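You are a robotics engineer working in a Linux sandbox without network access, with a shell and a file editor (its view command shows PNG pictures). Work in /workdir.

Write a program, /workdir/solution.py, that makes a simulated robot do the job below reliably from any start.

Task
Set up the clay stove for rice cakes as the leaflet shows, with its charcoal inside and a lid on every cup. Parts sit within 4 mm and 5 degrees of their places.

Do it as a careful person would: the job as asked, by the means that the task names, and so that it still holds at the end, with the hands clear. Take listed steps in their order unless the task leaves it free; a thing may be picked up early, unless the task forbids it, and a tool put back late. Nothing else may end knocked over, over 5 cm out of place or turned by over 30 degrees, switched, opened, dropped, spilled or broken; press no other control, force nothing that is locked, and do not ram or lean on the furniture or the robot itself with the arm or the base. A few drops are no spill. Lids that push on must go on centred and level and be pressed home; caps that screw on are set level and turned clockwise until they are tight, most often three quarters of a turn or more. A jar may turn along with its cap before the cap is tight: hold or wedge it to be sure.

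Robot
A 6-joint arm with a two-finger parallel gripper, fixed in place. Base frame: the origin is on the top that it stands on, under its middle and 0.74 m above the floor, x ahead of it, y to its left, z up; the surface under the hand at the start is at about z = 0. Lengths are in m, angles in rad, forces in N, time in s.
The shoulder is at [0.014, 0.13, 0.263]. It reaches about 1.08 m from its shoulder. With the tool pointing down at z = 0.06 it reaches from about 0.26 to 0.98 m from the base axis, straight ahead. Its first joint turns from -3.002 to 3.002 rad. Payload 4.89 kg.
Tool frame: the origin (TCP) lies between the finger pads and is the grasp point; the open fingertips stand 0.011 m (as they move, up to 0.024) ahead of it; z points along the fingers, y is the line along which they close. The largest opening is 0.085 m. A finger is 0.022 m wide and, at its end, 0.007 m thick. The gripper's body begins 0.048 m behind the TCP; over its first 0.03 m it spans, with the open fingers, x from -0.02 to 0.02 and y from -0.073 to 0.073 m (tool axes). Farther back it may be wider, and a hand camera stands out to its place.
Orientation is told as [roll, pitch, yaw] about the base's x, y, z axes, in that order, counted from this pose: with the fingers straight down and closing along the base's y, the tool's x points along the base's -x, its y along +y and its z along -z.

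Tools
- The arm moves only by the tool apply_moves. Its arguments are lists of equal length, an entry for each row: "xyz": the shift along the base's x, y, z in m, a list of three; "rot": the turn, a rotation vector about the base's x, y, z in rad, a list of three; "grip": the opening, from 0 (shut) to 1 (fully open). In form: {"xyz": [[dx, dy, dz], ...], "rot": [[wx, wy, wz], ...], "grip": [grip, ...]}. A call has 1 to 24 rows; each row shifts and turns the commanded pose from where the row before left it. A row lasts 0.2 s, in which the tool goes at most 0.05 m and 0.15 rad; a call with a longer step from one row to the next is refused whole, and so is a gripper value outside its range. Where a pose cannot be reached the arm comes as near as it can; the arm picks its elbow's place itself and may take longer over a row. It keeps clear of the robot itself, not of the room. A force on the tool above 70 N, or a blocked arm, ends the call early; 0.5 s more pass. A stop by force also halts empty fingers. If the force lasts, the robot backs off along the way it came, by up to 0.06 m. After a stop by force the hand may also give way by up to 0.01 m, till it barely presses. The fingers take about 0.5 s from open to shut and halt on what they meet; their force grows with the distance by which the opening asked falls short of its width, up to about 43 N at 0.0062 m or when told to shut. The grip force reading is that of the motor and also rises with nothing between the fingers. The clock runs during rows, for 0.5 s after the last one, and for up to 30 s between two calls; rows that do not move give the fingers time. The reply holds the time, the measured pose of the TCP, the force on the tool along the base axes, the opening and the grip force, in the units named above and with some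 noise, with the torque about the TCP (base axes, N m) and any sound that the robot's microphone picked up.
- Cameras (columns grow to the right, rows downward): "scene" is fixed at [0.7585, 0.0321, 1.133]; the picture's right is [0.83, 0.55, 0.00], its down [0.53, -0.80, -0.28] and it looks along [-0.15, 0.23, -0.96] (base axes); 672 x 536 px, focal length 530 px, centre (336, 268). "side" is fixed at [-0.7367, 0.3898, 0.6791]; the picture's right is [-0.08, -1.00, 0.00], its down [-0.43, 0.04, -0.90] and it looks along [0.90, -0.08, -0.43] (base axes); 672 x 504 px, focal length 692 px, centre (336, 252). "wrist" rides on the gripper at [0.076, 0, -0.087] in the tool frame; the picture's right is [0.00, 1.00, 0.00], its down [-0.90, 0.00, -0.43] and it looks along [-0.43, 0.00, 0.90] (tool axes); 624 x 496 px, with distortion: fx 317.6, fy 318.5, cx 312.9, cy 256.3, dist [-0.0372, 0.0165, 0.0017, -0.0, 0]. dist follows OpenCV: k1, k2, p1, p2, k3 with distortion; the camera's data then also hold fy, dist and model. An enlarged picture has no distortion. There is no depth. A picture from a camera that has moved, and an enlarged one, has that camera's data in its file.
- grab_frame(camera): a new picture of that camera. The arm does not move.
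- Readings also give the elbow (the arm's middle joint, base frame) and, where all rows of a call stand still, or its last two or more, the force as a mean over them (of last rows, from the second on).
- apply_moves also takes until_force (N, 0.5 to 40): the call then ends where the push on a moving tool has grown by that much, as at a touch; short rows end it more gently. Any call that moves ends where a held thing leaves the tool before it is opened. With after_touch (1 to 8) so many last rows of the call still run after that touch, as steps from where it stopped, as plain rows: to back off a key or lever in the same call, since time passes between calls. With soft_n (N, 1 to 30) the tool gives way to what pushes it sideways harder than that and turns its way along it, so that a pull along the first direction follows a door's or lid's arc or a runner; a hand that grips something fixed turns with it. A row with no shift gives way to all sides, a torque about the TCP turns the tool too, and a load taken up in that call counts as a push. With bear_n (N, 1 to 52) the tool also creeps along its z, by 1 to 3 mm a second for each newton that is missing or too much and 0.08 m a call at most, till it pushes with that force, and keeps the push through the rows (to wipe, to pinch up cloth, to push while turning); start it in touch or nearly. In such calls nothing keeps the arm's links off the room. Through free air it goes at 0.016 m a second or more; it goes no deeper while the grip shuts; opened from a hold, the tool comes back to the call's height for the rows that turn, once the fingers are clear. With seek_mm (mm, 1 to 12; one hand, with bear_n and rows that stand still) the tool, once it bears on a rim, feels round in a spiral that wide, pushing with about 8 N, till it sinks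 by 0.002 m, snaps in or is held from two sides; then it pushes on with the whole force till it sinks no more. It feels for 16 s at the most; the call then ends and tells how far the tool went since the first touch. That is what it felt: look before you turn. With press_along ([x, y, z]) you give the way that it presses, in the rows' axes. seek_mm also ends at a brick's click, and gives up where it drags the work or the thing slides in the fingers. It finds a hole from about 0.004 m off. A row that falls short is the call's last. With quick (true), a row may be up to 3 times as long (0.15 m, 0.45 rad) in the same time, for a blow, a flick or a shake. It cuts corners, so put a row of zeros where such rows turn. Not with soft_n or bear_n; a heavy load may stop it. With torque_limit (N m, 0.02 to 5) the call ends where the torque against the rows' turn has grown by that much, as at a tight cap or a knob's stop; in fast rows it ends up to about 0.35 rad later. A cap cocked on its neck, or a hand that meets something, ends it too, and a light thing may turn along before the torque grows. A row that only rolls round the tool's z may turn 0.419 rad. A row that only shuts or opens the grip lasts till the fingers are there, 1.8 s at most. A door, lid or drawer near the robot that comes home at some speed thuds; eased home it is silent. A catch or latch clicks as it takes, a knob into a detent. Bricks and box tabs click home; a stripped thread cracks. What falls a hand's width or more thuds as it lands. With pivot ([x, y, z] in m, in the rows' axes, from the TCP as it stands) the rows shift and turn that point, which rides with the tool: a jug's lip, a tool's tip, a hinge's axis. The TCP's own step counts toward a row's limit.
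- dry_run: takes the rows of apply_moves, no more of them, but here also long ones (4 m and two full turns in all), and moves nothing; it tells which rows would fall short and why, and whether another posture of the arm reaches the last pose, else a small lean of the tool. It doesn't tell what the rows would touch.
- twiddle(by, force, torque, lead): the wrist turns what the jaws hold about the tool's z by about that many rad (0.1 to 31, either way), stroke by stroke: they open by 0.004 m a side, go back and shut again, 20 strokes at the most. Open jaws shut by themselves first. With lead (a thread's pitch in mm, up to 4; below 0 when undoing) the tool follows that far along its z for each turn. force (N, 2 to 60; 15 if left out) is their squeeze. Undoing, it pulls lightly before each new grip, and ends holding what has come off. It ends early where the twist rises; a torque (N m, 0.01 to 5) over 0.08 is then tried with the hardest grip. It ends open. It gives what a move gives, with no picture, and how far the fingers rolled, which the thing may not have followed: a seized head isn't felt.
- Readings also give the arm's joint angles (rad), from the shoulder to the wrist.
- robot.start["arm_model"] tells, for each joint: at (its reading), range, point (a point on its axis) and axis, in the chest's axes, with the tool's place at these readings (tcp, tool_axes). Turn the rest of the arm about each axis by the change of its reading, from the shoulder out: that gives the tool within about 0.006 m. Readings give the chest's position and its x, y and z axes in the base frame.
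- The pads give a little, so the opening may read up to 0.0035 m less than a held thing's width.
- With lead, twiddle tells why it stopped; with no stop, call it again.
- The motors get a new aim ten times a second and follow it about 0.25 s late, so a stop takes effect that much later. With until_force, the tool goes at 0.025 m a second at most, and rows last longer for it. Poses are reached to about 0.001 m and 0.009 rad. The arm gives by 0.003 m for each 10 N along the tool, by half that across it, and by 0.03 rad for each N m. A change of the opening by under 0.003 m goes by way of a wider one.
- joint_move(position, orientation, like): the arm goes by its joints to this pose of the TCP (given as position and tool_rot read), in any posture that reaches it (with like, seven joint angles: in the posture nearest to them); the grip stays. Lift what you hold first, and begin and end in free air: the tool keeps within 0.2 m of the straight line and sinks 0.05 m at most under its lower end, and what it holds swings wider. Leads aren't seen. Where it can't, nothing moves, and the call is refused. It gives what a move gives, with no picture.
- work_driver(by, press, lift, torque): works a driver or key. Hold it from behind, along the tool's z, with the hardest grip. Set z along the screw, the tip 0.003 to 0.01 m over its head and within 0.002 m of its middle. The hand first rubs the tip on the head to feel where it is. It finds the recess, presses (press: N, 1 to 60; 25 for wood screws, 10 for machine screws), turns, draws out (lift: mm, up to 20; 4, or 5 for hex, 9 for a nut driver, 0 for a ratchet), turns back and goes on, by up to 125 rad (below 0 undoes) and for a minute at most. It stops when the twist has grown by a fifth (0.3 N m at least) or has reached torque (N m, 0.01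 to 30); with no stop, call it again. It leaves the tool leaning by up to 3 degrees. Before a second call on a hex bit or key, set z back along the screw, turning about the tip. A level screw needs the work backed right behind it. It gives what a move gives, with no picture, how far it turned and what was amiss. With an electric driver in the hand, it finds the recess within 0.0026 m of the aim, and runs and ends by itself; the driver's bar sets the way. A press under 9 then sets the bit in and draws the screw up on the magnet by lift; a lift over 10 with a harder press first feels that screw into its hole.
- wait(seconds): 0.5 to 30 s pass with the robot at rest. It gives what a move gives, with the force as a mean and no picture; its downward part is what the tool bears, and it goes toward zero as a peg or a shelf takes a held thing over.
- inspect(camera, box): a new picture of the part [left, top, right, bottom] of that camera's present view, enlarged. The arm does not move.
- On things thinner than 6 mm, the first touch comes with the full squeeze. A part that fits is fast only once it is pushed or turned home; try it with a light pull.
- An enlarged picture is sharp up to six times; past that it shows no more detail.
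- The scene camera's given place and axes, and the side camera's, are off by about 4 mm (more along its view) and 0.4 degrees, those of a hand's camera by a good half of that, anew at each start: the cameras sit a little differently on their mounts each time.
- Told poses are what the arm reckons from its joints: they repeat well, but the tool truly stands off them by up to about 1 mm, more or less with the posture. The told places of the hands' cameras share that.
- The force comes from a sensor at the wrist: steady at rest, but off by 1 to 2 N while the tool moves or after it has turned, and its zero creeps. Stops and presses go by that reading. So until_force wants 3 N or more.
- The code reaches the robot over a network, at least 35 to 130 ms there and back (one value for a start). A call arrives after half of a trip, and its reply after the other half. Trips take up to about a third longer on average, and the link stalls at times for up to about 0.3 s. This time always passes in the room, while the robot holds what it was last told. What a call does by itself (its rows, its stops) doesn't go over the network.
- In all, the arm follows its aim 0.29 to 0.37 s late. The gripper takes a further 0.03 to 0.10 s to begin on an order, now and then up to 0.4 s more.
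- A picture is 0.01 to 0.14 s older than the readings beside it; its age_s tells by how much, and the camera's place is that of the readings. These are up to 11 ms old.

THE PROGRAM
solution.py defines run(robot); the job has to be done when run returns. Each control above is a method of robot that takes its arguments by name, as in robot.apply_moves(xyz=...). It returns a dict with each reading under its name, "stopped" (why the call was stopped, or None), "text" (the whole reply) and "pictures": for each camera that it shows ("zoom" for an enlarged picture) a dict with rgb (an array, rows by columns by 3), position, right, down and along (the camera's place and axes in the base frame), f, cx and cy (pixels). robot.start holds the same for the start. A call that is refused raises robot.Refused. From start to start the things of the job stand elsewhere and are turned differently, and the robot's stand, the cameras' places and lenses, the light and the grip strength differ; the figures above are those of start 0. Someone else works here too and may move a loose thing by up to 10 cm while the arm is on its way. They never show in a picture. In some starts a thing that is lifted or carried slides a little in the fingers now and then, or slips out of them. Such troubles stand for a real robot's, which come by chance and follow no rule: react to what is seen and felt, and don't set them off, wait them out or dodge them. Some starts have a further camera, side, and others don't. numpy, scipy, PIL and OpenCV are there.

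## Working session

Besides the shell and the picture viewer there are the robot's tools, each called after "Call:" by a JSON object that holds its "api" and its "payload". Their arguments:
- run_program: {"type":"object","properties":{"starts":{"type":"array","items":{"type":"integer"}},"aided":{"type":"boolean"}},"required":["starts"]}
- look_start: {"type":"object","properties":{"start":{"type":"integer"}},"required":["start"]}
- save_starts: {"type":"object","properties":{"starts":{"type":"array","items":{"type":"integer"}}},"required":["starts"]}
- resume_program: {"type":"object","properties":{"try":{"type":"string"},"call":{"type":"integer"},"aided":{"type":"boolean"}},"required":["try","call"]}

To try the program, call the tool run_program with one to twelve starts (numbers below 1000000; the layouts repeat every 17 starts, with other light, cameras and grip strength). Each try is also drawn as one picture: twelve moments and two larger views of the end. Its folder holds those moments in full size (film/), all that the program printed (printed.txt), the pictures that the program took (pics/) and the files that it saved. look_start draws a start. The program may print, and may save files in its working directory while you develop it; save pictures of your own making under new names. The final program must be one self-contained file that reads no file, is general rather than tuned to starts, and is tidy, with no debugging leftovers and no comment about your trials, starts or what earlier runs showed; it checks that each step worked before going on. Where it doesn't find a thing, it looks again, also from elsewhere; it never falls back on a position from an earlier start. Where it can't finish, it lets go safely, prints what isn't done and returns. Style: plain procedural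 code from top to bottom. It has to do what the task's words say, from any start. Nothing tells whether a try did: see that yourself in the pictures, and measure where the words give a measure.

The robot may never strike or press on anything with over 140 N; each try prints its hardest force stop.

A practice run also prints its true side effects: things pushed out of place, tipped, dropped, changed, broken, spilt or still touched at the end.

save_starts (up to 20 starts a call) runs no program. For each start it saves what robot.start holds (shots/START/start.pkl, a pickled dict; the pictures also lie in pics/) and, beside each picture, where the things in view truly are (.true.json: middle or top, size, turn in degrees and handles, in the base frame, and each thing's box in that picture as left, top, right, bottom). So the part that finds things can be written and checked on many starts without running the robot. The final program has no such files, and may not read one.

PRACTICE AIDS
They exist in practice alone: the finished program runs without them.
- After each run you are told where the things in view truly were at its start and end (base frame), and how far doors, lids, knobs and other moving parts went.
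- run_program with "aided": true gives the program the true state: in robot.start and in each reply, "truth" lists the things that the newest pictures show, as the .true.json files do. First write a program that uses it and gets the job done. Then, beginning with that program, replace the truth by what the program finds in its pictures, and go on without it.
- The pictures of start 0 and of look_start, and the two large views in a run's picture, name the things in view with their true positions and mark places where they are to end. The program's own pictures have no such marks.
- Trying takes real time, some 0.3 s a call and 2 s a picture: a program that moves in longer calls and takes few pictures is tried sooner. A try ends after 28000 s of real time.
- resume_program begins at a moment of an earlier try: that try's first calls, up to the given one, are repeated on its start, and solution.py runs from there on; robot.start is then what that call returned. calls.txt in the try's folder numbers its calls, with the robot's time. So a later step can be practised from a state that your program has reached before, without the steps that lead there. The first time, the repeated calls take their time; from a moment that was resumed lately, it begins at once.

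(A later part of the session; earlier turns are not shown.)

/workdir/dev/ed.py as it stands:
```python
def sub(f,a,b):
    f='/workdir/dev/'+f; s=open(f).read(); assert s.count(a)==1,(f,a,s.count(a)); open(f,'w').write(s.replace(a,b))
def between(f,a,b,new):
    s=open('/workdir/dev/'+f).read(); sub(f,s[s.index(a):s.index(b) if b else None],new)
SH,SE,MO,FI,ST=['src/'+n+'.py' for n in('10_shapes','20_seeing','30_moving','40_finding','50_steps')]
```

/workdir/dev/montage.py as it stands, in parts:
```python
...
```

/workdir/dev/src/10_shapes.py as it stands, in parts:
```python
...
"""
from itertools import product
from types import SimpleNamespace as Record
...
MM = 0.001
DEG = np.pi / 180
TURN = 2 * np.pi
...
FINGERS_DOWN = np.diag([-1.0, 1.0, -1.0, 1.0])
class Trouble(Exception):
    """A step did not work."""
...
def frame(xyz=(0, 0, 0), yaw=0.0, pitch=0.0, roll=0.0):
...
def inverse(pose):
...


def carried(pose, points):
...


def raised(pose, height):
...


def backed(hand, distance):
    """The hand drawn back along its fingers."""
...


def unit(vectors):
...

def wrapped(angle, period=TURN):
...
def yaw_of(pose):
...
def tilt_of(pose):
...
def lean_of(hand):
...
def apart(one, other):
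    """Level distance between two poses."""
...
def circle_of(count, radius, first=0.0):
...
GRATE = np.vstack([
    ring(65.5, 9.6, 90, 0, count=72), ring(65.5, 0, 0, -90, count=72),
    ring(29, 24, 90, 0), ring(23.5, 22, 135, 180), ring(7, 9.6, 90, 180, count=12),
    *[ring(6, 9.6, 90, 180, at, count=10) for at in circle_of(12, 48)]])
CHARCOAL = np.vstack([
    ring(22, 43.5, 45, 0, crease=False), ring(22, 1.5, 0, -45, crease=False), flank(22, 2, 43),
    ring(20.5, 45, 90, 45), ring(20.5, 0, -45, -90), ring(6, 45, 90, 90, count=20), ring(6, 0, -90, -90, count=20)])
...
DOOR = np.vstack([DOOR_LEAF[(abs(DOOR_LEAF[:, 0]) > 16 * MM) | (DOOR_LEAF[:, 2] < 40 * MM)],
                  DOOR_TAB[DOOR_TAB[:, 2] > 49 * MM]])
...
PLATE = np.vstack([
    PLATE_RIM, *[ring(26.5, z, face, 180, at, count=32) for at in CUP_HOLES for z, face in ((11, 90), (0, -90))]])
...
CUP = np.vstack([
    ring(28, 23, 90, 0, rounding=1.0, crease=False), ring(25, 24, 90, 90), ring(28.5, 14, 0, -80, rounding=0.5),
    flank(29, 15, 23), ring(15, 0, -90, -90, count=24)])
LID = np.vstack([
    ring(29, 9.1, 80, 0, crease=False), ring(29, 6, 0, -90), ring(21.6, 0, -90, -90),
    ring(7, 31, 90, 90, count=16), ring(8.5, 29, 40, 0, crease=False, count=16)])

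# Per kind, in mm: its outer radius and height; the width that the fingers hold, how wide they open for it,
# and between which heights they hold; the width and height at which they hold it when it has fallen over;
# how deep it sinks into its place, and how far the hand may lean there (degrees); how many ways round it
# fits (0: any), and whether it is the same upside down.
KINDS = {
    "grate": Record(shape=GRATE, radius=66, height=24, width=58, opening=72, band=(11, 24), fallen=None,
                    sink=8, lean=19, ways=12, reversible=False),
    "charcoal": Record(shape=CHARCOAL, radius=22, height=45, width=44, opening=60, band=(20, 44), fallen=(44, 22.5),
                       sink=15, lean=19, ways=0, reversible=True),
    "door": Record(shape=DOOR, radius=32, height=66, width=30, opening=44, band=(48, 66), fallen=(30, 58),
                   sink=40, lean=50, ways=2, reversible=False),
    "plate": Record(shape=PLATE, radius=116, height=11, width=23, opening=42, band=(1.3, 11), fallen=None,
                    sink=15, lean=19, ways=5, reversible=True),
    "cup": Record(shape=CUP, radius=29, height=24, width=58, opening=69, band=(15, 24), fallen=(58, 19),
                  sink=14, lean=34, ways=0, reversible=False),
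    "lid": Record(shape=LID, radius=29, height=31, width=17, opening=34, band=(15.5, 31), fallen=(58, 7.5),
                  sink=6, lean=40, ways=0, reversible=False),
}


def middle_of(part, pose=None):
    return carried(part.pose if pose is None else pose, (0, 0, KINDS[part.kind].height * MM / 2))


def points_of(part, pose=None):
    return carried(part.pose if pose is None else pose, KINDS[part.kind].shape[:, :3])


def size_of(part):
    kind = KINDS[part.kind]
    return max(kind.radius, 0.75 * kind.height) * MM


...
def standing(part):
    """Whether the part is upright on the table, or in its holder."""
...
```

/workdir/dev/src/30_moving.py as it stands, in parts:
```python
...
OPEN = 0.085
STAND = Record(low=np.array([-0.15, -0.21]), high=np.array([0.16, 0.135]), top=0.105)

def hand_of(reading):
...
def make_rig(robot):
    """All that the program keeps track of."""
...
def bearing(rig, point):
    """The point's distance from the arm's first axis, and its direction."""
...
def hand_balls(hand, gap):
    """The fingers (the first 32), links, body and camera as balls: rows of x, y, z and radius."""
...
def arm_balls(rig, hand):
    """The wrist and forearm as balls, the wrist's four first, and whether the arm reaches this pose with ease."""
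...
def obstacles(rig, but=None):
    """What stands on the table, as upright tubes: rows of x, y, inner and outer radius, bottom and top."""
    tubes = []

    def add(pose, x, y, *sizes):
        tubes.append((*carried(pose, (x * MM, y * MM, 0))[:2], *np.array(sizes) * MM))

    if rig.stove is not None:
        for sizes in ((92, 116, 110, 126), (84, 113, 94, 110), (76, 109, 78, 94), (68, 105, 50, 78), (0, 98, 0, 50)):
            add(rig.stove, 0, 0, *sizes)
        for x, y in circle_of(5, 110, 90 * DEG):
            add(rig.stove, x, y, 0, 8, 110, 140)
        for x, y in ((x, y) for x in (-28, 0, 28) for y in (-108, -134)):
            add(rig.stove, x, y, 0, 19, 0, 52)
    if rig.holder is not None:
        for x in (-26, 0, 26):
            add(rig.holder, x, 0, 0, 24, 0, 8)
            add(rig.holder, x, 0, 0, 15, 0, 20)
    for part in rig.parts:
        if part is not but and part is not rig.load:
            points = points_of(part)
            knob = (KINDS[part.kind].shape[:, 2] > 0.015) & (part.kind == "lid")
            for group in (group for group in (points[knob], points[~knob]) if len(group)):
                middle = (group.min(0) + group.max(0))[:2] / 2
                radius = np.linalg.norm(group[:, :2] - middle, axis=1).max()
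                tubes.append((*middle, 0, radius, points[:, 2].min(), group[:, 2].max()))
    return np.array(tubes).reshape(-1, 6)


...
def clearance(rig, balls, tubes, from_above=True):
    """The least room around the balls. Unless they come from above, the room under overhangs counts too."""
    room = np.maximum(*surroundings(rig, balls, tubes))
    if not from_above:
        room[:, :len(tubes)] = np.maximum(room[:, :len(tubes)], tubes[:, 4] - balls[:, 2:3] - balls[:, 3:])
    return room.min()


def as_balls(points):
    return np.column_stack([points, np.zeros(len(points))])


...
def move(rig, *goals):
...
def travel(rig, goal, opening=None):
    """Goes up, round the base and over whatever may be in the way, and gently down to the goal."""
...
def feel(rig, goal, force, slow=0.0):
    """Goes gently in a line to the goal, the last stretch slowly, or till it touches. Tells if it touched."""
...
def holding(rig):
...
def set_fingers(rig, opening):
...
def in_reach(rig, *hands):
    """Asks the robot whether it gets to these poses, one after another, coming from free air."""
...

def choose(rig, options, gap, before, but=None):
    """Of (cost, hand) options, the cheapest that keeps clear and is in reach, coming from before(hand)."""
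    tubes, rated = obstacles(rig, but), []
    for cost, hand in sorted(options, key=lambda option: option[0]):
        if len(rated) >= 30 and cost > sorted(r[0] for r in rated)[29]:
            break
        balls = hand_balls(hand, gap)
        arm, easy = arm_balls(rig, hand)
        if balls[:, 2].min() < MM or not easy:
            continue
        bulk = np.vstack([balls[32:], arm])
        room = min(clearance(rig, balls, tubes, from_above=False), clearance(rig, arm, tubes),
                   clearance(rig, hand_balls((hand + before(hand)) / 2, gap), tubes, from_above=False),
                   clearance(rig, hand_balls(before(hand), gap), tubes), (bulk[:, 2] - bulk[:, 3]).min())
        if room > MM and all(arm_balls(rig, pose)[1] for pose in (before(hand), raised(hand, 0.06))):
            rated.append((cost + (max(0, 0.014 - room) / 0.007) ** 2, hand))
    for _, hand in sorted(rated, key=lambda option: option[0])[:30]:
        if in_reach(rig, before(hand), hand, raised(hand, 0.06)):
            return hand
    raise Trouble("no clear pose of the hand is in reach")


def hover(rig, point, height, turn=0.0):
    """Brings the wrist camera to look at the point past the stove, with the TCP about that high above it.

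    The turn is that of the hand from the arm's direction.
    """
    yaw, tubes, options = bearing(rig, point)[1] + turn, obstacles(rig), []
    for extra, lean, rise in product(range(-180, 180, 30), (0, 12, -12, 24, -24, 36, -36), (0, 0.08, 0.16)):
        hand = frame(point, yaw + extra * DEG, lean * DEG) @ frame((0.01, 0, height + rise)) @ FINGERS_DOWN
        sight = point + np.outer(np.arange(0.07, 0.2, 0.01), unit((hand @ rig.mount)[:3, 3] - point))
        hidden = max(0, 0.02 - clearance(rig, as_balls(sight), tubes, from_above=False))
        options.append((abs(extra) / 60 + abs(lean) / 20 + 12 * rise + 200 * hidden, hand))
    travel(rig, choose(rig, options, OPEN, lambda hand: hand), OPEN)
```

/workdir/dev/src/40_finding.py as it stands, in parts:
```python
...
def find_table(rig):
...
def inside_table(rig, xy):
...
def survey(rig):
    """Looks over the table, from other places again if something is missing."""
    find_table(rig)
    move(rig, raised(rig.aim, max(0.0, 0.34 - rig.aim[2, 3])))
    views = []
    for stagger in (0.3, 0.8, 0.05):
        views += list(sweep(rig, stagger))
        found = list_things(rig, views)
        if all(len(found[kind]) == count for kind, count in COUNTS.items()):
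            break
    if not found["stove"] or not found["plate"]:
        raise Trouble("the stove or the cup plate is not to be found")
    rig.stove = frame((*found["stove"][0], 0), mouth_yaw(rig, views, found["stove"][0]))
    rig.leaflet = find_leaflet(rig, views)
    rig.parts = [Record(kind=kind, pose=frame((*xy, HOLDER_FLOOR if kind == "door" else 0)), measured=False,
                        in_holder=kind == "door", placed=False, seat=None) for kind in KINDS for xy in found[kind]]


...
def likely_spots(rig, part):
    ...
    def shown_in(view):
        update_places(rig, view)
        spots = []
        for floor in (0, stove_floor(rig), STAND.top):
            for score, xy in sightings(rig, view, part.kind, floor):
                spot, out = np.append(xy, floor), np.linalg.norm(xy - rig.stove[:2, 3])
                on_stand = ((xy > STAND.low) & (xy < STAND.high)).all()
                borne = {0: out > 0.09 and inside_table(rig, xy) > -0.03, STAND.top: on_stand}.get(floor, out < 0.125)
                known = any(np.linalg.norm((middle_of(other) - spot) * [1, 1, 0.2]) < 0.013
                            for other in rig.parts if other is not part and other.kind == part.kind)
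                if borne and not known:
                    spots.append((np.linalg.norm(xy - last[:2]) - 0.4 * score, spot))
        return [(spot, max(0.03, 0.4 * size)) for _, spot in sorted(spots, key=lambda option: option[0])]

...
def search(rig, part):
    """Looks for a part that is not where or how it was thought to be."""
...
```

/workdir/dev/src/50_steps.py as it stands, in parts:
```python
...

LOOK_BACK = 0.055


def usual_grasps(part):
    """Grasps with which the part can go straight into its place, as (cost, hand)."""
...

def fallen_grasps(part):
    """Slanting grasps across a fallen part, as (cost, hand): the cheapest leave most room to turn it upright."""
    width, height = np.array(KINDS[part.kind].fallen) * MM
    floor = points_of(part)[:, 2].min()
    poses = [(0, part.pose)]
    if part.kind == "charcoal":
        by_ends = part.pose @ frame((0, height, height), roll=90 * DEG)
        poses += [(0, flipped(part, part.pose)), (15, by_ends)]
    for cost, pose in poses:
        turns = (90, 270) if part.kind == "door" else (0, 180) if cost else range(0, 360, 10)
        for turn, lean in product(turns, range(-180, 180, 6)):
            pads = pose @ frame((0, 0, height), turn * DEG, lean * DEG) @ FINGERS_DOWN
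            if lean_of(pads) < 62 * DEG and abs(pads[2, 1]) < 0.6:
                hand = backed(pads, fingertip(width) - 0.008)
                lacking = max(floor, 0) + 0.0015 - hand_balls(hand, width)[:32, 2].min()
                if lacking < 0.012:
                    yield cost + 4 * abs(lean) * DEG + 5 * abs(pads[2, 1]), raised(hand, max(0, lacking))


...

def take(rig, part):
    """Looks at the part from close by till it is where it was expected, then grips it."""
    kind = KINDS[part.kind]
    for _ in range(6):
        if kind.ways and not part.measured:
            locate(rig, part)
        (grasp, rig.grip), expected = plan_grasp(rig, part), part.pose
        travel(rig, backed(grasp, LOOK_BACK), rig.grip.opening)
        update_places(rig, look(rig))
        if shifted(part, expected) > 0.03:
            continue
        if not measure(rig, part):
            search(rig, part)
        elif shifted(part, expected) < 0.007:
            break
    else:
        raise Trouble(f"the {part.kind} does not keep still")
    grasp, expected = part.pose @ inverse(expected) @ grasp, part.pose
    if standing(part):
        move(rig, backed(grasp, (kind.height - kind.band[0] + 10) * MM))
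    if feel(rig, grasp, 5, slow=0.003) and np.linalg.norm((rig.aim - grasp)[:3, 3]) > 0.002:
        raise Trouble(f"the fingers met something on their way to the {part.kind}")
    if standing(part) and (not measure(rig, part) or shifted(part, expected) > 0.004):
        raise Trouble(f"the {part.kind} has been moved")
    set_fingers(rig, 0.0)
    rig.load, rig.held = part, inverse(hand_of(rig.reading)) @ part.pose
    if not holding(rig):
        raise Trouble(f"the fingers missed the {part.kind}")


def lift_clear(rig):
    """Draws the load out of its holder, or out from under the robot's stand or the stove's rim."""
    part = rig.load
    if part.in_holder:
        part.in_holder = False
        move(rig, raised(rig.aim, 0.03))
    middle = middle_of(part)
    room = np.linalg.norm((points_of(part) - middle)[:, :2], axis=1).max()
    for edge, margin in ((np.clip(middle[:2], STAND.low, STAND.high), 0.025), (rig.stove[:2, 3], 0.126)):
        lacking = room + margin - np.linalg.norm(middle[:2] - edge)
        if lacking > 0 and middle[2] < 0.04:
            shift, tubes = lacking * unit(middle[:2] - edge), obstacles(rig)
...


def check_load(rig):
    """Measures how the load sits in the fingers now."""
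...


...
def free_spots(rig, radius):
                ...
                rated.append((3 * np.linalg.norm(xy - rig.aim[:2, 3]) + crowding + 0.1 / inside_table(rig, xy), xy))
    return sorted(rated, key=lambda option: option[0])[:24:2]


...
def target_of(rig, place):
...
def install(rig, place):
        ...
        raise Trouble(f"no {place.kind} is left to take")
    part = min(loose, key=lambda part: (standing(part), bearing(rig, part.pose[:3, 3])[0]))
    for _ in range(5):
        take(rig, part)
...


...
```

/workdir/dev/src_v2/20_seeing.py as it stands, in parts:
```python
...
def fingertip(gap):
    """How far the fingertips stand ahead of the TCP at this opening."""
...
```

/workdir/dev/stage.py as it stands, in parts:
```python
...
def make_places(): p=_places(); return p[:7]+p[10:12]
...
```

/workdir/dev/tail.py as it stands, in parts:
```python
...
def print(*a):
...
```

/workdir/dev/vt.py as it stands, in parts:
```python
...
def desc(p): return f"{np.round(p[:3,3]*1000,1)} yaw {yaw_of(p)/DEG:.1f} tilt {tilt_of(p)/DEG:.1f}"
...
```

```bash
cd /workdir/dev && python3 - <<'E'
from ed import *
between(SH,'# Per kind, in mm','def middle_of','''# Per kind, in mm: its outer radius and height; the width that the fingers hold, how wide they open for it,
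# and between which heights they hold; how deep it sinks into its place, and how far the hand may lean there
# (degrees); how many ways round it fits (0: any), and whether it is the same upside down.
KINDS = {
    "grate": Record(shape=GRATE, radius=66, height=24, width=58, opening=72, band=(11, 24),
                    sink=8, lean=19, ways=12, reversible=False),
    "charcoal": Record(shape=CHARCOAL, radius=22, height=45, width=44, opening=60, band=(20, 44),
                       sink=15, lean=19, ways=0, reversible=True),
    "door": Record(shape=DOOR, radius=32, height=66, width=30, opening=44, band=(48, 66),
                   sink=40, lean=50, ways=2, reversible=False),
    "plate": Record(shape=PLATE, radius=116, height=11, width=23, opening=42, band=(1.3, 11),
                    sink=15, lean=19, ways=5, reversible=True),
    "cup": Record(shape=CUP, radius=29, height=24, width=58, opening=69, band=(15, 24),
                  sink=14, lean=34, ways=0, reversible=False),
    "lid": Record(shape=LID, radius=29, height=31, width=17, opening=34, band=(15.5, 31),
                  sink=6, lean=40, ways=0, reversible=False),
}

# Other holds, for a part that has fallen over or is hemmed in, in mm and degrees: the width held, its height
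# and its distance from the part's axis, the yaws and the slope of the closing line, and the most lean.
ALL_ROUND = range(0, 360, 15)
HOLDS = {
    "grate": [(7, 18, 26, ALL_ROUND, 20)],
    "charcoal": [(44, 22.5, 0, ALL_ROUND, 0, 180), (45, 22.5, 0, [0], 90, 180)],
    "door": [(30, 58, 0, [90], 0, 110), (12, 58, 0, [0], 0, 110), (62, 23, 0, [90], 0, 180), (7, 14, 0, [0], 0, 180)],
    "plate": [],
    "cup": [(58, 19, 0, ALL_ROUND, 0, 180), (6, 21, 26, ALL_ROUND, 0, 30)],
    "lid": [(17, 25, 0, ALL_ROUND, 0, 70), (58, 7.5, 0, ALL_ROUND, 0, 180)],
}


'''.replace('(7, 18, 26, ALL_ROUND, 20)','(8, 21, 25, ALL_ROUND, 0, 20)'))
# obstacles
sub(MO,'STAND = Record(low=np.array([-0.15, -0.21]), high=np.array([0.16, 0.135]), top=0.105)','LOOK_BACK = 0.055\nSTAND = Record(low=np.array([-0.15, -0.21]), high=np.array([0.16, 0.135]), bottom=0.04, top=0.105)')
sub(ST,'LOOK_BACK = 0.055\n\n\n','')
sub(MO,'''        for sizes in ((92, 116, 110, 126), (84, 113, 94, 110), (76, 109, 78, 94), (68, 105, 50, 78), (0, 98, 0, 50)):
            add(rig.stove, 0, 0, *sizes)
''','''        for bottom, top in pairwise((0, 25, 50, 62, 71, 80, 89, 98, 107, 116, 125)):
            add(rig.stove, 0, 0, max(68, 40 + 0.48 * bottom) * (top > 50), 85 + 0.25 * top, bottom, top)
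''')
sub(MO,'''        for x, y in ((x, y) for x in (-28, 0, 28) for y in (-108, -134)):
            add(rig.stove, x, y, 0, 19, 0, 52)''','''        for x, y in product((-32, -11, 11, 32), (-98, -118, -138)):
            add(rig.stove, x, y, 0, 13.5, 0, 52)''')
sub(SH,'from itertools import product','from itertools import pairwise, product')
sub(MO,'''            knob = (KINDS[part.kind].shape[:, 2] > 0.015) & (part.kind == "lid")
            for group in (group for group in (points[knob], points[~knob]) if len(group)):''','''            upper = (KINDS[part.kind].shape[:, 2] > 0.015) & (part.kind in ("lid", "grate"))
            for group in (group for group in (points[upper], points[~upper]) if len(group)):''')
sub(MO,'''        room[:, :len(tubes)] = np.maximum(room[:, :len(tubes)], tubes[:, 4] - balls[:, 2:3] - balls[:, 3:])
''','''        bottoms = np.append(tubes[:, 4], [STAND.bottom, -1])[:room.shape[1]]
        room = np.maximum(room, bottoms - balls[:, 2:3] - balls[:, 3:])
''')
between(MO,'def choose(',None,'''def choose(rig, options, gap, before, but=None):
    """Of (cost, hand) options, the cheapest that keeps clear and is in reach, coming from before(hand)."""
    tubes, rated = obstacles(rig, but), []
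    for cost, hand in cheapest(options):
        if len(rated) >= 30 and cost > cheapest(rated)[29][0]:
            break
        balls = hand_balls(hand, gap)
        room = clearance(rig, balls, tubes, from_above=False)
        if min(room, balls[:, 2].min()) < MM:
            continue
        way = [before(hand), hand, backed(hand, LOOK_BACK), raised(hand, 0.06)]
        arms, easy = zip(*[arm_balls(rig, pose) for pose in way])
        bulk = np.vstack([balls[32:], arms[1]])
        room = min(room, (bulk[:, 2] - bulk[:, 3]).min(),
                   clearance(rig, hand_balls((hand + way[0]) / 2, gap), tubes, from_above=False),
                   clearance(rig, np.vstack([hand_balls(way[0], gap), arms[1]]), tubes))
        if room > MM and all(easy):
            rated.append((cost + (max(0, 0.014 - room) / 0.007) ** 2, way))
    for _, way in cheapest(rated)[:30]:
        if in_reach(rig, *way):
            return way[1]
    raise Trouble("no clear pose of the hand is in reach")


def hiding(rig, hand, point, tubes):
    """A cost for how near to an obstacle the wrist camera's line of sight to the point runs."""
    sight = point + np.outer(np.arange(0.07, 0.2, 0.01), unit((hand @ rig.mount)[:3, 3] - point))
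    return 200 * max(0, 0.02 - clearance(rig, as_balls(sight), tubes, from_above=False))


def hover(rig, point, height, turn=0.0):
    """Brings the wrist camera to look at the point past the stove, with the TCP about that high above it.

    The turn is that of the hand from the arm's direction.
    """
    yaw, tubes, options = bearing(rig, point)[1] + turn, obstacles(rig), []
    for extra, lean, rise in product(range(-180, 180, 30), (0, 12, -12, 24, -24, 36, -36), (0, 0.08, 0.16)):
        hand = frame(point, yaw + extra * DEG, lean * DEG) @ frame((0.01, 0, height + rise)) @ FINGERS_DOWN
        options.append((abs(extra) / 60 + abs(lean) / 20 + 12 * rise + hiding(rig, hand, point, tubes), hand))
    travel(rig, choose(rig, options, OPEN, lambda hand: hand), OPEN)
''')
sub(MO,'''def as_balls(points):''','''def cheapest(options):
    return sorted(options, key=lambda option: option[0])


def as_balls(points):''')
between(ST,'def fallen_grasps','def take(','''def other_grasps(part, width, height, aside, yaws, slope, most):
    """Grasps by one of the other holds, as (cost, hand): the cheapest leave most room to turn the part upright."""
    floor = max(0, points_of(part)[:, 2].min())
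    for yaw, side, lean in product(yaws, (0, np.pi), np.arange(-most, most + 1, 6) * DEG):
        across = frame((0, 0, height * MM), yaw * DEG, roll=slope * DEG) @ frame((0, aside * MM, 0), side, lean)
        pads = part.pose @ across @ FINGERS_DOWN
        if lean_of(pads) < 62 * DEG and abs(pads[2, 1]) < 0.6:
            hand = backed(pads, fingertip(width * MM) - 0.008)
            lacking = max(0, floor + 0.0015 - hand_balls(hand, width * MM)[:32, 2].min())
            slant = abs(wrapped(lean, np.pi if KINDS[part.kind].reversible else TURN))
            for rise in np.arange(lacking, 0.01, 0.004):
                yield 4 * slant + 5 * abs(pads[2, 1]) + 250 * (rise - lacking), raised(hand, rise)


def plan_grasp(rig, part):
    """The hand's pose on the part, and how the fingers hold it."""
    kind, tubes, middle = KINDS[part.kind], obstacles(rig, part), middle_of(part)
    holds = [(other_grasps(part, *hold), hold[0], hold[0] + 12) for hold in HOLDS[part.kind]]
    usual = usual_grasps(part) if tilt_of(part.pose) < 50 * DEG else []
    for grasps, width, opening in [(usual, kind.width, kind.opening)] + holds:
        options = [(cost + lean_of(hand) + abs(wrapped(yaw_of(hand @ FINGERS_DOWN) - bearing(rig, middle)[1])) / 2
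                    + hiding(rig, backed(hand, LOOK_BACK), middle, tubes), hand)
                   for cost, hand in grasps if lean_of(hand) < 66 * DEG
                   and clearance(rig, hand_balls(hand, width * MM)[:32], tubes, from_above=False) > MM]
        for gap in (opening * MM, (width + 6) * MM):
            with suppress(Trouble):
                hand = choose(rig, options, gap, lambda hand: backed(hand, LOOK_BACK), but=part)
                fit_to_place = grasps is usual or (part.kind == "door" and width == kind.width)
                return hand, Record(width=width * MM, opening=gap, usual=fit_to_place)
    raise Trouble(f"the fingers cannot get at the {part.kind}")


''')
sub(SH,'from itertools import','from contextlib import suppress\nfrom itertools import')
between(ST,'def lift_clear','def check_load','''def way_out(rig):
    """The rise and the level shift that bring the hand and its load from under what overhangs them."""
    tubes = obstacles(rig)
    balls = np.vstack([hand_balls(rig.aim, rig.grip.width), as_balls(points_of(rig.load)[::3])])
    shifts = np.vstack([[0, 0]] + [circle_of(16, length) for length in (0.012, 0.025, 0.04, 0.06)])
    options = []
    for rise, shift in product((0.009, 0.02, 0.035, 0.06), shifts):
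        rooms = [clearance(rig, balls + [*(share * shift), rise, 0], tubes, from_above=share == 1)
                 for share in (0, 0.5, 1)]
        cost = 20 * sum(max(0, 0.005 - room) for room in rooms) + rise + np.linalg.norm(shift)
        options.append((cost, rise, shift))
        if cost < 0.02:
            break
    return cheapest(options)[0][1:]


def lift_clear(rig):
    rise, shift = way_out(rig)
    if shift.any():
        move(rig, raised(rig.aim, rise))
        if feel(rig, frame((*shift, 0)) @ rig.aim, 8):
            raise Trouble(f"the {rig.load.kind} is caught on something")


''')
sub(ST,'''    rig.load, rig.held = part, inverse(hand_of(rig.reading)) @ part.pose
    if not holding(rig):
        raise Trouble(f"the fingers missed the {part.kind}")
''','''    if not holding(rig):
        set_fingers(rig, rig.grip.opening)
        raise Trouble(f"the fingers missed the {part.kind}")
    rig.load, rig.held, part.in_holder = part, inverse(hand_of(rig.reading)) @ part.pose, False
''')
sub(ST,'''    part = min(loose, key=lambda part: (standing(part), bearing(rig, part.pose[:3, 3])[0]))
''','''    part = min(loose, key=lambda part: (part.tries // 2, standing(part), bearing(rig, part.pose[:3, 3])[0]))
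    part.tries += 1
''')
sub(FI,'''measured=False,
                        in_holder=kind == "door", placed=False, seat=None) for kind in KINDS for xy in found[kind]]''','''measured=False,
                        in_holder=kind == "door", placed=False, seat=None, tries=0)
                 for kind in KINDS for xy in found[kind]]''')
sub(ST,'return sorted(rated, key=lambda option: option[0])[:24:2]','return cheapest(rated)[:24:2]')
sub(FI,'sorted(spots, key=lambda option: option[0])','cheapest(spots)')
E
cat > mc.py <<'E'
from vt import *
import vt,re,copy,collections,multiprocessing as mp
vt.in_reach=lambda rig,*h:True
LAY={}
for folder in sorted(glob.glob('/workdir/runs/0[01][089]_*')):
    try: L=open(folder+'/log.txt').read(); start=pickle.load(open(folder+'/start.pkl','rb'))
    except Exception: continue
    def g(p): m=re.search(p+r'(\[.*?\]) yaw (\S+)',L); return frame(np.array(eval(m[1]))*[MM,MM,0],float(m[2])*DEG)
    rig=make_rig(Record(start=start)); find_table(rig); rig.robot=rig.reading=None; rig.stove=g(r'STOVE_RIM s=\S+ '); rig.leaflet=g('leaflet '); rig.holder=raised(g(r'DOOR_IN_HOLDER s=0.[6-9]\S+ '),.008)
    rig.parts=[Record(kind=k,pose=rig.holder if k=='door' else g(r'PLATE s=\S+ ') if k=='plate' else frame((x*MM,y*MM,0)),placed=False,in_holder=k=='door') for k,x,y in eval(L.splitlines()[1].split('] ',1)[1])]
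    LAY[int(folder.split('start')[-1])%17]=rig
def foot(p):
    if p.kind=='door': return carried(p.pose,np.array([(x,y,0) for x in range(-40,41,10) for y in (-20,0,20)]+[(x,0,46) for x in(-31,31)]+[(x,0,66) for x in(-15,15)])*MM)
    return points_of(p)
def gaps(rig,p):
    P=foot(p); Q=carried(inverse(rig.stove),P)
    d=[(np.hypot(Q[:,0],Q[:,1])-.085-.25*Q[:,2]).min(),np.maximum(abs(Q[:,0])-.041,abs(Q[:,1]+.1)-.047).min()]
    return min(d)
def ok(rig,moved,M):
    if moved is None: return all(gaps(rig,p)>M for p in rig.parts) and carried(inverse(rig.leaflet),rig.stove[:3,3])[1]<-.085-M
    P=foot(moved); Q=carried(inverse(rig.leaflet),P)
    if gaps(rig,moved)<M or np.maximum(abs(Q[:,0])-.213,-Q[:,1]).min()<M or inside_table(rig,moved.pose[:2,3])<size_of(moved): return False
    for o in rig.parts:
        if o is moved: continue
        a,b=(moved,o) if o.kind!='door' else (o,moved)
        if np.linalg.norm(foot(a)[:,:2]-b.pose[:2,3],axis=1).min()<KINDS[b.kind].radius*MM+M or apart(a,b)<KINDS[a.kind].radius*MM: return False
    return True
def trial(args):
    seed,what=args; d=np.random.default_rng(seed); k=list(LAY)[seed%len(LAY)]
    for _ in range(200):
        rig=copy.deepcopy(LAY[k]); a=d.uniform(0,TURN); s=frame((*(d.uniform(.04,.1)*np.array([np.cos(a),np.sin(a)])),0)); moved=None
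        if what=='stove': rig.stove=s@rig.stove
        else:
            c=[p for p in rig.parts if p.kind==what]; moved=c[d.integers(len(c))]; moved.pose=s@moved.pose
            if what=='door': rig.holder=moved.pose
        if ok(rig,moved,.006): break
    else: return what,seed,['nomove']
    out=[]; snap=copy.deepcopy(rig)
    rig.mouth=rig.stove
    for place in make_places():
        loose=sorted([p for p in rig.parts if p.kind==place.kind and not p.placed],key=lambda p:bearing(rig,p.pose[:3,3])[0])
        for part in loose:
            near=(part is moved or apart(part.pose,moved.pose)<size_of(moved)+size_of(part)+.04) if moved else apart(part.pose,rig.stove)<.16+size_of(part)
            if not near: break
            try: hand,grip=plan_grasp(rig,part)
            except Trouble: continue
            rig.aim,rig.grip,rig.load=hand,grip,part; rise,shift=way_out(rig); tubes=obstacles(rig)
            balls=np.vstack([hand_balls(hand,grip.width),as_balls(points_of(part))])
            room=min(clearance(rig,balls+[*(t*shift),rise,0],tubes,t==1) for t in (0,.25,.5,.75,1)); rig.load=None
            if room<-0.001: out.append(f'tight {part.kind}|{room*1000:.0f} rise {rise} {shift*1000} at {carried(inverse(rig.stove),part.pose[:3,3])*1000}')
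            if not grip.usual: out.append(f'other {part.kind} {grip.width*1000:.0f}')
            elif lean_of(hand)>KINDS[part.kind].lean*DEG: out.append('regrip '+part.kind)
            break
        else: out.append(f'FAIL {part.kind}|{part.pose[:2,3]*1000} in stove {desc(inverse(rig.stove)@part.pose)}')
        part.pose,part.placed,place.part=target_of(rig,place),True,part
        if place.kind=='door':
            try: choose(rig,[(0,part.pose@inverse(part.pose)@h) for c,h in usual_grasps(part)],.044,lambda h:raised(h,.048),but=part)
            except Trouble: out.append('FAIL putdoor|')
    return what,seed,out
if __name__=='__main__':
    jobs=[(s,w) for w,n in dict(stove=170,grate=51,charcoal=51,door=85,plate=34,cup=85,lid=85).items() for s in range(n)]
    with mp.Pool() as P: R=P.map(trial,jobs,4)
    for w in dict.fromkeys(w for _,w in jobs):
        print(w,sum(r[0]==w for r in R),dict(collections.Counter(o.split('|')[0] for r in R if r[0]==w for o in r[2])))
    for r in R:
        for o in r[2]:
            if '|' in o: print(r[0],r[1],o)
E
nproc; time OMP_NUM_THREADS=1 python3 mc.py 2>&1 | tail -70
```

```text
2
multiprocessing.pool.RemoteTraceback: 
"""
Traceback (most recent call last):
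  File "/workdir/dev/mc.py", line 36, in trial
    if ok(rig,moved,.006): break
       ~~^^^^^^^^^^^^^^^^
  File "/workdir/dev/mc.py", line 26, in ok
    if np.linalg.norm(foot(a)[:,:2]-b.pose[:2,3],axis=1).min()<KINDS[b.kind].radius*MM+M or apart(a,b)<KINDS[a.kind].radius*MM: return False
                                                                                            ~~~~~^^^^^
  File "<string>", line 88, in apart
TypeError: 'types.SimpleNamespace' object is not subscriptable
"""

The above exception was the direct cause of the following exception:

Traceback (most recent call last):
  File "/workdir/dev/mc.py", line 62, in <module>
    with mp.Pool() as P: R=P.map(trial,jobs,4)
                           ~~~~~^^^^^^^^^^^^^^
TypeError: 'types.SimpleNamespace' object is not subscriptable
real	1m20.911s
user	2m31.209s
sys	0m0.410s
```

```bash
cd /workdir/dev; ls; wc -l src/*; cat build.sh; cat src/10_shapes.py
```

```text
base.py
build.sh
cal0.py
cal1.py
cal2.py
col0.py
digest.py
door1.py
ed.py
geo.py
he0.npy
leaf0.py
mc.py
montage.py
show.py
src
src_v1
src_v2
stage.py
story.sh
t1.py
t2.py
t3.py
t4.py
t5.py
t6.py
t7.py
t8.py
tail.py
vt.py
  250 src/10_shapes.py
  291 src/20_seeing.py
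  347 src/30_moving.py
  332 src/40_finding.py
  351 src/50_steps.py
 1571 total
#!/bin/bash
cd /workdir/dev; cat src/*.py > ../solution.py; [ "$1" = final ] || cat tail.py ${1:+$1} >> ../solution.py; python3 -m py_compile ../solution.py && wc -l ../solution.py; date
"""Sets up the clay rice cake stove: grate, charcoal, door, cup plate, six cups, six lids.

Parts are found by colour and measured by fitting their edges to the wrist camera's pictures:
on the table, in the fingers, and again where they were put. Lengths are in m, angles in rad,
and poses are 4 x 4 matrices in the base frame. A part's origin is the middle of its foot.
"""
from contextlib import suppress
from itertools import pairwise, product
from types import SimpleNamespace as Record

import cv2
import numpy as np
from scipy.optimize import least_squares
from scipy.spatial.transform import Rotation

MM = 0.001
DEG = np.pi / 180
TURN = 2 * np.pi
UP = np.array([0.0, 0.0, 1.0])
FINGERS_DOWN = np.diag([-1.0, 1.0, -1.0, 1.0])


class Trouble(Exception):
    """A step did not work."""


# ---------------------------------------------------------------- poses

def frame(xyz=(0, 0, 0), yaw=0.0, pitch=0.0, roll=0.0):
    cy, cp, cr = np.cos([yaw, pitch, roll])
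    sy, sp, sr = np.sin([yaw, pitch, roll])
    return np.array([[cy * cp, cy * sp * sr - sy * cr, cy * sp * cr + sy * sr, xyz[0]],
                     [sy * cp, sy * sp * sr + cy * cr, sy * sp * cr - cy * sr, xyz[1]],
                     [-sp, cp * sr, cp * cr, xyz[2]],
                     [0, 0, 0, 1.0]])


def nudge(step):
    """The pose made of a shift and a rotation vector."""
    pose = frame(step[:3])
    pose[:3, :3] = cv2.Rodrigues(np.asarray(step[3:], float))[0]
    return pose


def inverse(pose):
    return np.linalg.inv(pose)


def carried(pose, points):
    return np.asarray(points, float) @ pose[:3, :3].T + pose[:3, 3]


def raised(pose, height):
    return frame((0, 0, height)) @ pose


def backed(hand, distance):
    """The hand drawn back along its fingers."""
    return hand @ frame((0, 0, -distance))


def unit(vectors):
    return vectors / np.maximum(np.linalg.norm(vectors, axis=-1, keepdims=True), 1e-12)


def wrapped(angle, period=TURN):
    return (angle + period / 2) % period - period / 2


def yaw_of(pose):
    return np.arctan2(pose[1, 0], pose[0, 0])


def tilt_of(pose):
    return np.arccos(np.clip(pose[2, 2], -1, 1))


def lean_of(hand):
    return np.pi - tilt_of(hand)


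def level(pose, height):
    return frame((*pose[:2, 3], height), yaw_of(pose))


def apart(one, other):
    """Level distance between two poses."""
    return np.linalg.norm(one[:2, 3] - other[:2, 3])


def turn_between(one, other):
    return Rotation.from_matrix(other[:3, :3] @ one[:3, :3].T).as_rotvec()


# ---------------------------------------------------------------- shapes of the parts
# A shape is a table of edge points, written in mm. A row holds the point, the edge's direction,
# the normals of its two faces, its rounding, and whether it shows other than as an outline.

def edge_rows(points, along, one, other, rounding, crease):
    count = len(points)
    vectors = [np.broadcast_to(v, (count, 3)) for v in (along, one, other)]
    return np.column_stack([points * MM, *vectors, np.full(count, rounding * MM), np.full(count, crease)])


def ring(radius, z, one, other, at=(0, 0), rounding=0.0, crease=True, count=48):
    """A level circle. Its faces' normals are in degrees: 0 outward, 90 up, 180 inward, -90 down."""
    angles = np.arange(count) * TURN / count
    out = np.column_stack([np.cos(angles), np.sin(angles), np.zeros(count)])
    faces = [np.cos(slope * DEG) * out + np.sin(slope * DEG) * UP for slope in (one, other)]
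    return edge_rows(radius * out + [*at, z], np.cross(UP, out), *faces, rounding, crease)


def line(start, end, one, other, rounding=0.0, crease=True):
    start, end = np.array(start, float), np.array(end, float)
    count = max(2, int(np.linalg.norm(end - start) / 2))
    points = start + np.outer((np.arange(count) + 0.5) / count, end - start)
    return edge_rows(points, unit(end - start), one, other, rounding, crease)


def block(low, high, rounding=0.0, sides=True, crease=True):
    """The edges of a box, or those of its top alone."""
    corner = {-1: np.array(low, float) + rounding, 1: np.array(high, float) - rounding}
    axes, edges = np.eye(3), []
    for run, first, second in ((0, 1, 2), (1, 0, 2), (2, 0, 1)):
        for a, b in ((-1, -1), (-1, 1), (1, -1), (1, 1)):
            if sides or (second == 2 and b == 1):
                foot = axes[first] * corner[a] + axes[second] * corner[b]
                ends = [foot + axes[run] * corner[end] for end in (-1, 1)]
                edges.append(line(*ends, a * axes[first], b * axes[second], rounding, crease))
    return np.vstack(edges)


def posed(shape, pose):
    rows = shape.copy()
    rows[:, :12] = (shape[:, :12].reshape(-1, 3) @ pose[:3, :3].T).reshape(-1, 12)
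    rows[:, :3] += pose[:3, 3]
    return rows


def repeated(count, *edges):
    return np.vstack([posed(np.vstack(edges), frame(yaw=k * TURN / count)) for k in range(count)])


def flank(radius, low, high):
    """The outline of a cylinder's side."""
    faces = [(np.cos(angle * DEG), np.sin(angle * DEG), 0) for angle in (-7.5, 7.5)]
    return repeated(24, line((radius, 0, low), (radius, 0, high), *faces, crease=False)[::2])


def circle_of(count, radius, first=0.0):
    angles = first + np.arange(count) * TURN / count
    return radius * np.column_stack([np.cos(angles), np.sin(angles)])


CUP_HOLES = np.vstack([[0, 0], circle_of(5, 72, -90 * DEG)])
STOVE_RIM = np.vstack([
    ring(100, 125, 90, 160, count=90),
    ring(113.5, 122.5, 90, -20, rounding=2.5, crease=False, count=90),
    repeated(5, block((-3.7, 104.5, 125), (3.7, 114.7, 140), sides=False),
             *[line((6.8 * s, 104.5, 134), (6.8 * s, 114.7, 134), (s, 0, 0), (0.89 * s, 0, 0.45), crease=False)
               for s in (-1, 1)])])
STOVE_MOUTH = np.vstack([
    block((26, -147, 12), (41, -138.8, 52), 0.5, sides=False),
    block((-41, -147, 12), (-26, -138.8, 52), 0.5, sides=False),
    *[line((26 * s, -129.4, 52), (41 * s, -129.4, 52), (0, -1, 0), UP) for s in (-1, 1)],
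    *[line((32.2 * s, -138.8, 52), (32.2 * s, -129.4, 52), (-s, 0, 0), UP) for s in (-1, 1)],
    *[line((40.5 * s, -138, 51.5), (40.5 * s, -112, 51.5), (s, 0, 0), UP, 0.5) for s in (-1, 1)],
    line((-40, -146.5, 0.5), (40, -146.5, 0.5), (0, -1, 0), -UP, 0.5)])
GRATE = np.vstack([
    ring(65.5, 9.6, 90, 0, count=72), ring(65.5, 0, 0, -90, count=72),
    ring(29, 24, 90, 0), ring(23.5, 22, 135, 180), ring(7, 9.6, 90, 180, count=12),
    *[ring(6, 9.6, 90, 180, at, count=10) for at in circle_of(12, 48)]])
CHARCOAL = np.vstack([
    ring(22, 43.5, 45, 0, crease=False), ring(22, 1.5, 0, -45, crease=False), flank(22, 2, 43),
    ring(20.5, 45, 90, 45), ring(20.5, 0, -45, -90), ring(6, 45, 90, 90, count=20), ring(6, 0, -90, -90, count=20)])
DOOR_LEAF = block((-31, -3.5, 0), (31, 3.5, 46), 0.6)
DOOR_TAB = block((-15, -6, 46), (15, 6, 66.3), 2.4, crease=False)
DOOR = np.vstack([DOOR_LEAF[(abs(DOOR_LEAF[:, 0]) > 16 * MM) | (DOOR_LEAF[:, 2] < 40 * MM)],
                  DOOR_TAB[DOOR_TAB[:, 2] > 49 * MM]])
DOOR_IN_HOLDER = np.vstack([DOOR[DOOR[:, 2] > 16 * MM], block((-40, -20, -8), (40, 20, 0), 0.7, crease=False)])
PLATE_RIM = np.vstack([
    ring(116, 11, 90, 0, count=110), ring(116, 0, 0, -90, count=110),
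    repeated(5, line((-8.5, 102.1, 11), (8.5, 102.1, 11), (0, 1, 0), UP),
             *[line((8.5 * s, 102.1, 11), (8.5 * s, 115.7, 11), (-s, 0, 0), UP) for s in (-1, 1)])])
PLATE = np.vstack([
    PLATE_RIM, *[ring(26.5, z, face, 180, at, count=32) for at in CUP_HOLES for z, face in ((11, 90), (0, -90))]])
STOVE_COVERED = posed(PLATE_RIM, frame((0, 0, 0.125)))
CUP = np.vstack([
    ring(28, 23, 90, 0, rounding=1.0, crease=False), ring(25, 24, 90, 90), ring(28.5, 14, 0, -80, rounding=0.5),
    flank(29, 15, 23), ring(15, 0, -90, -90, count=24)])
LID = np.vstack([
    ring(29, 9.1, 80, 0, crease=False), ring(29, 6, 0, -90), ring(21.6, 0, -90, -90),
    ring(7, 31, 90, 90, count=16), ring(8.5, 29, 40, 0, crease=False, count=16)])

# Per kind, in mm: its outer radius and height; the width that the fingers hold, how wide they open for it,
# and between which heights they hold; how deep it sinks into its place, and how far the hand may lean there
# (degrees); how many ways round it fits (0: any), and whether it is the same upside down.
KINDS = {
    "grate": Record(shape=GRATE, radius=66, height=24, width=58, opening=72, band=(11, 24),
                    sink=8, lean=19, ways=12, reversible=False),
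    "charcoal": Record(shape=CHARCOAL, radius=22, height=45, width=44, opening=60, band=(20, 44),
                       sink=15, lean=19, ways=0, reversible=True),
    "door": Record(shape=DOOR, radius=32, height=66, width=30, opening=44, band=(48, 66),
                   sink=40, lean=50, ways=2, reversible=False),
    "plate": Record(shape=PLATE, radius=116, height=11, width=23, opening=42, band=(1.3, 11),
                    sink=15, lean=19, ways=5, reversible=True),
    "cup": Record(shape=CUP, radius=29, height=24, width=58, opening=69, band=(15, 24),
                  sink=14, lean=34, ways=0, reversible=False),
    "lid": Record(shape=LID, radius=29, height=31, width=17, opening=34, band=(15.5, 31),
                  sink=6, lean=40, ways=0, reversible=False),
}

# Other holds, for a part that has fallen over or is hemmed in, in mm and degrees: the width held, its height
# and its distance from the part's axis, the yaws and the slope of the closing line, and the most lean.
ALL_ROUND = range(0, 360, 15)
HOLDS = {
    "grate": [(8, 21, 25, ALL_ROUND, 0, 20)],
    "charcoal": [(44, 22.5, 0, ALL_ROUND, 0, 180), (45, 22.5, 0, [0], 90, 180)],
    "door": [(30, 58, 0, [90], 0, 110), (12, 58, 0, [0], 0, 110), (62, 23, 0, [90], 0, 180), (7, 14, 0, [0], 0, 180)],
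    "plate": [],
    "cup": [(58, 19, 0, ALL_ROUND, 0, 180), (6, 21, 26, ALL_ROUND, 0, 30)],
    "lid": [(17, 25, 0, ALL_ROUND, 0, 70), (58, 7.5, 0, ALL_ROUND, 0, 180)],
}


def middle_of(part, pose=None):
    return carried(part.pose if pose is None else pose, (0, 0, KINDS[part.kind].height * MM / 2))


def points_of(part, pose=None):
    return carried(part.pose if pose is None else pose, KINDS[part.kind].shape[:, :3])


def size_of(part):
    kind = KINDS[part.kind]
    return max(kind.radius, 0.75 * kind.height) * MM


def shifted(part, expected):
    """How far any of the part's edges lies from where it was expected."""
    return np.linalg.norm(points_of(part) - points_of(part, expected), axis=1).max()


def flipped(part, pose):
    return pose @ frame((0, 0, KINDS[part.kind].height * MM), pitch=np.pi)


def standing(part):
    """Whether the part is upright on the table, or in its holder."""
    return tilt_of(part.pose) < 0.1 * DEG and part.pose[2, 3] < 0.01
```

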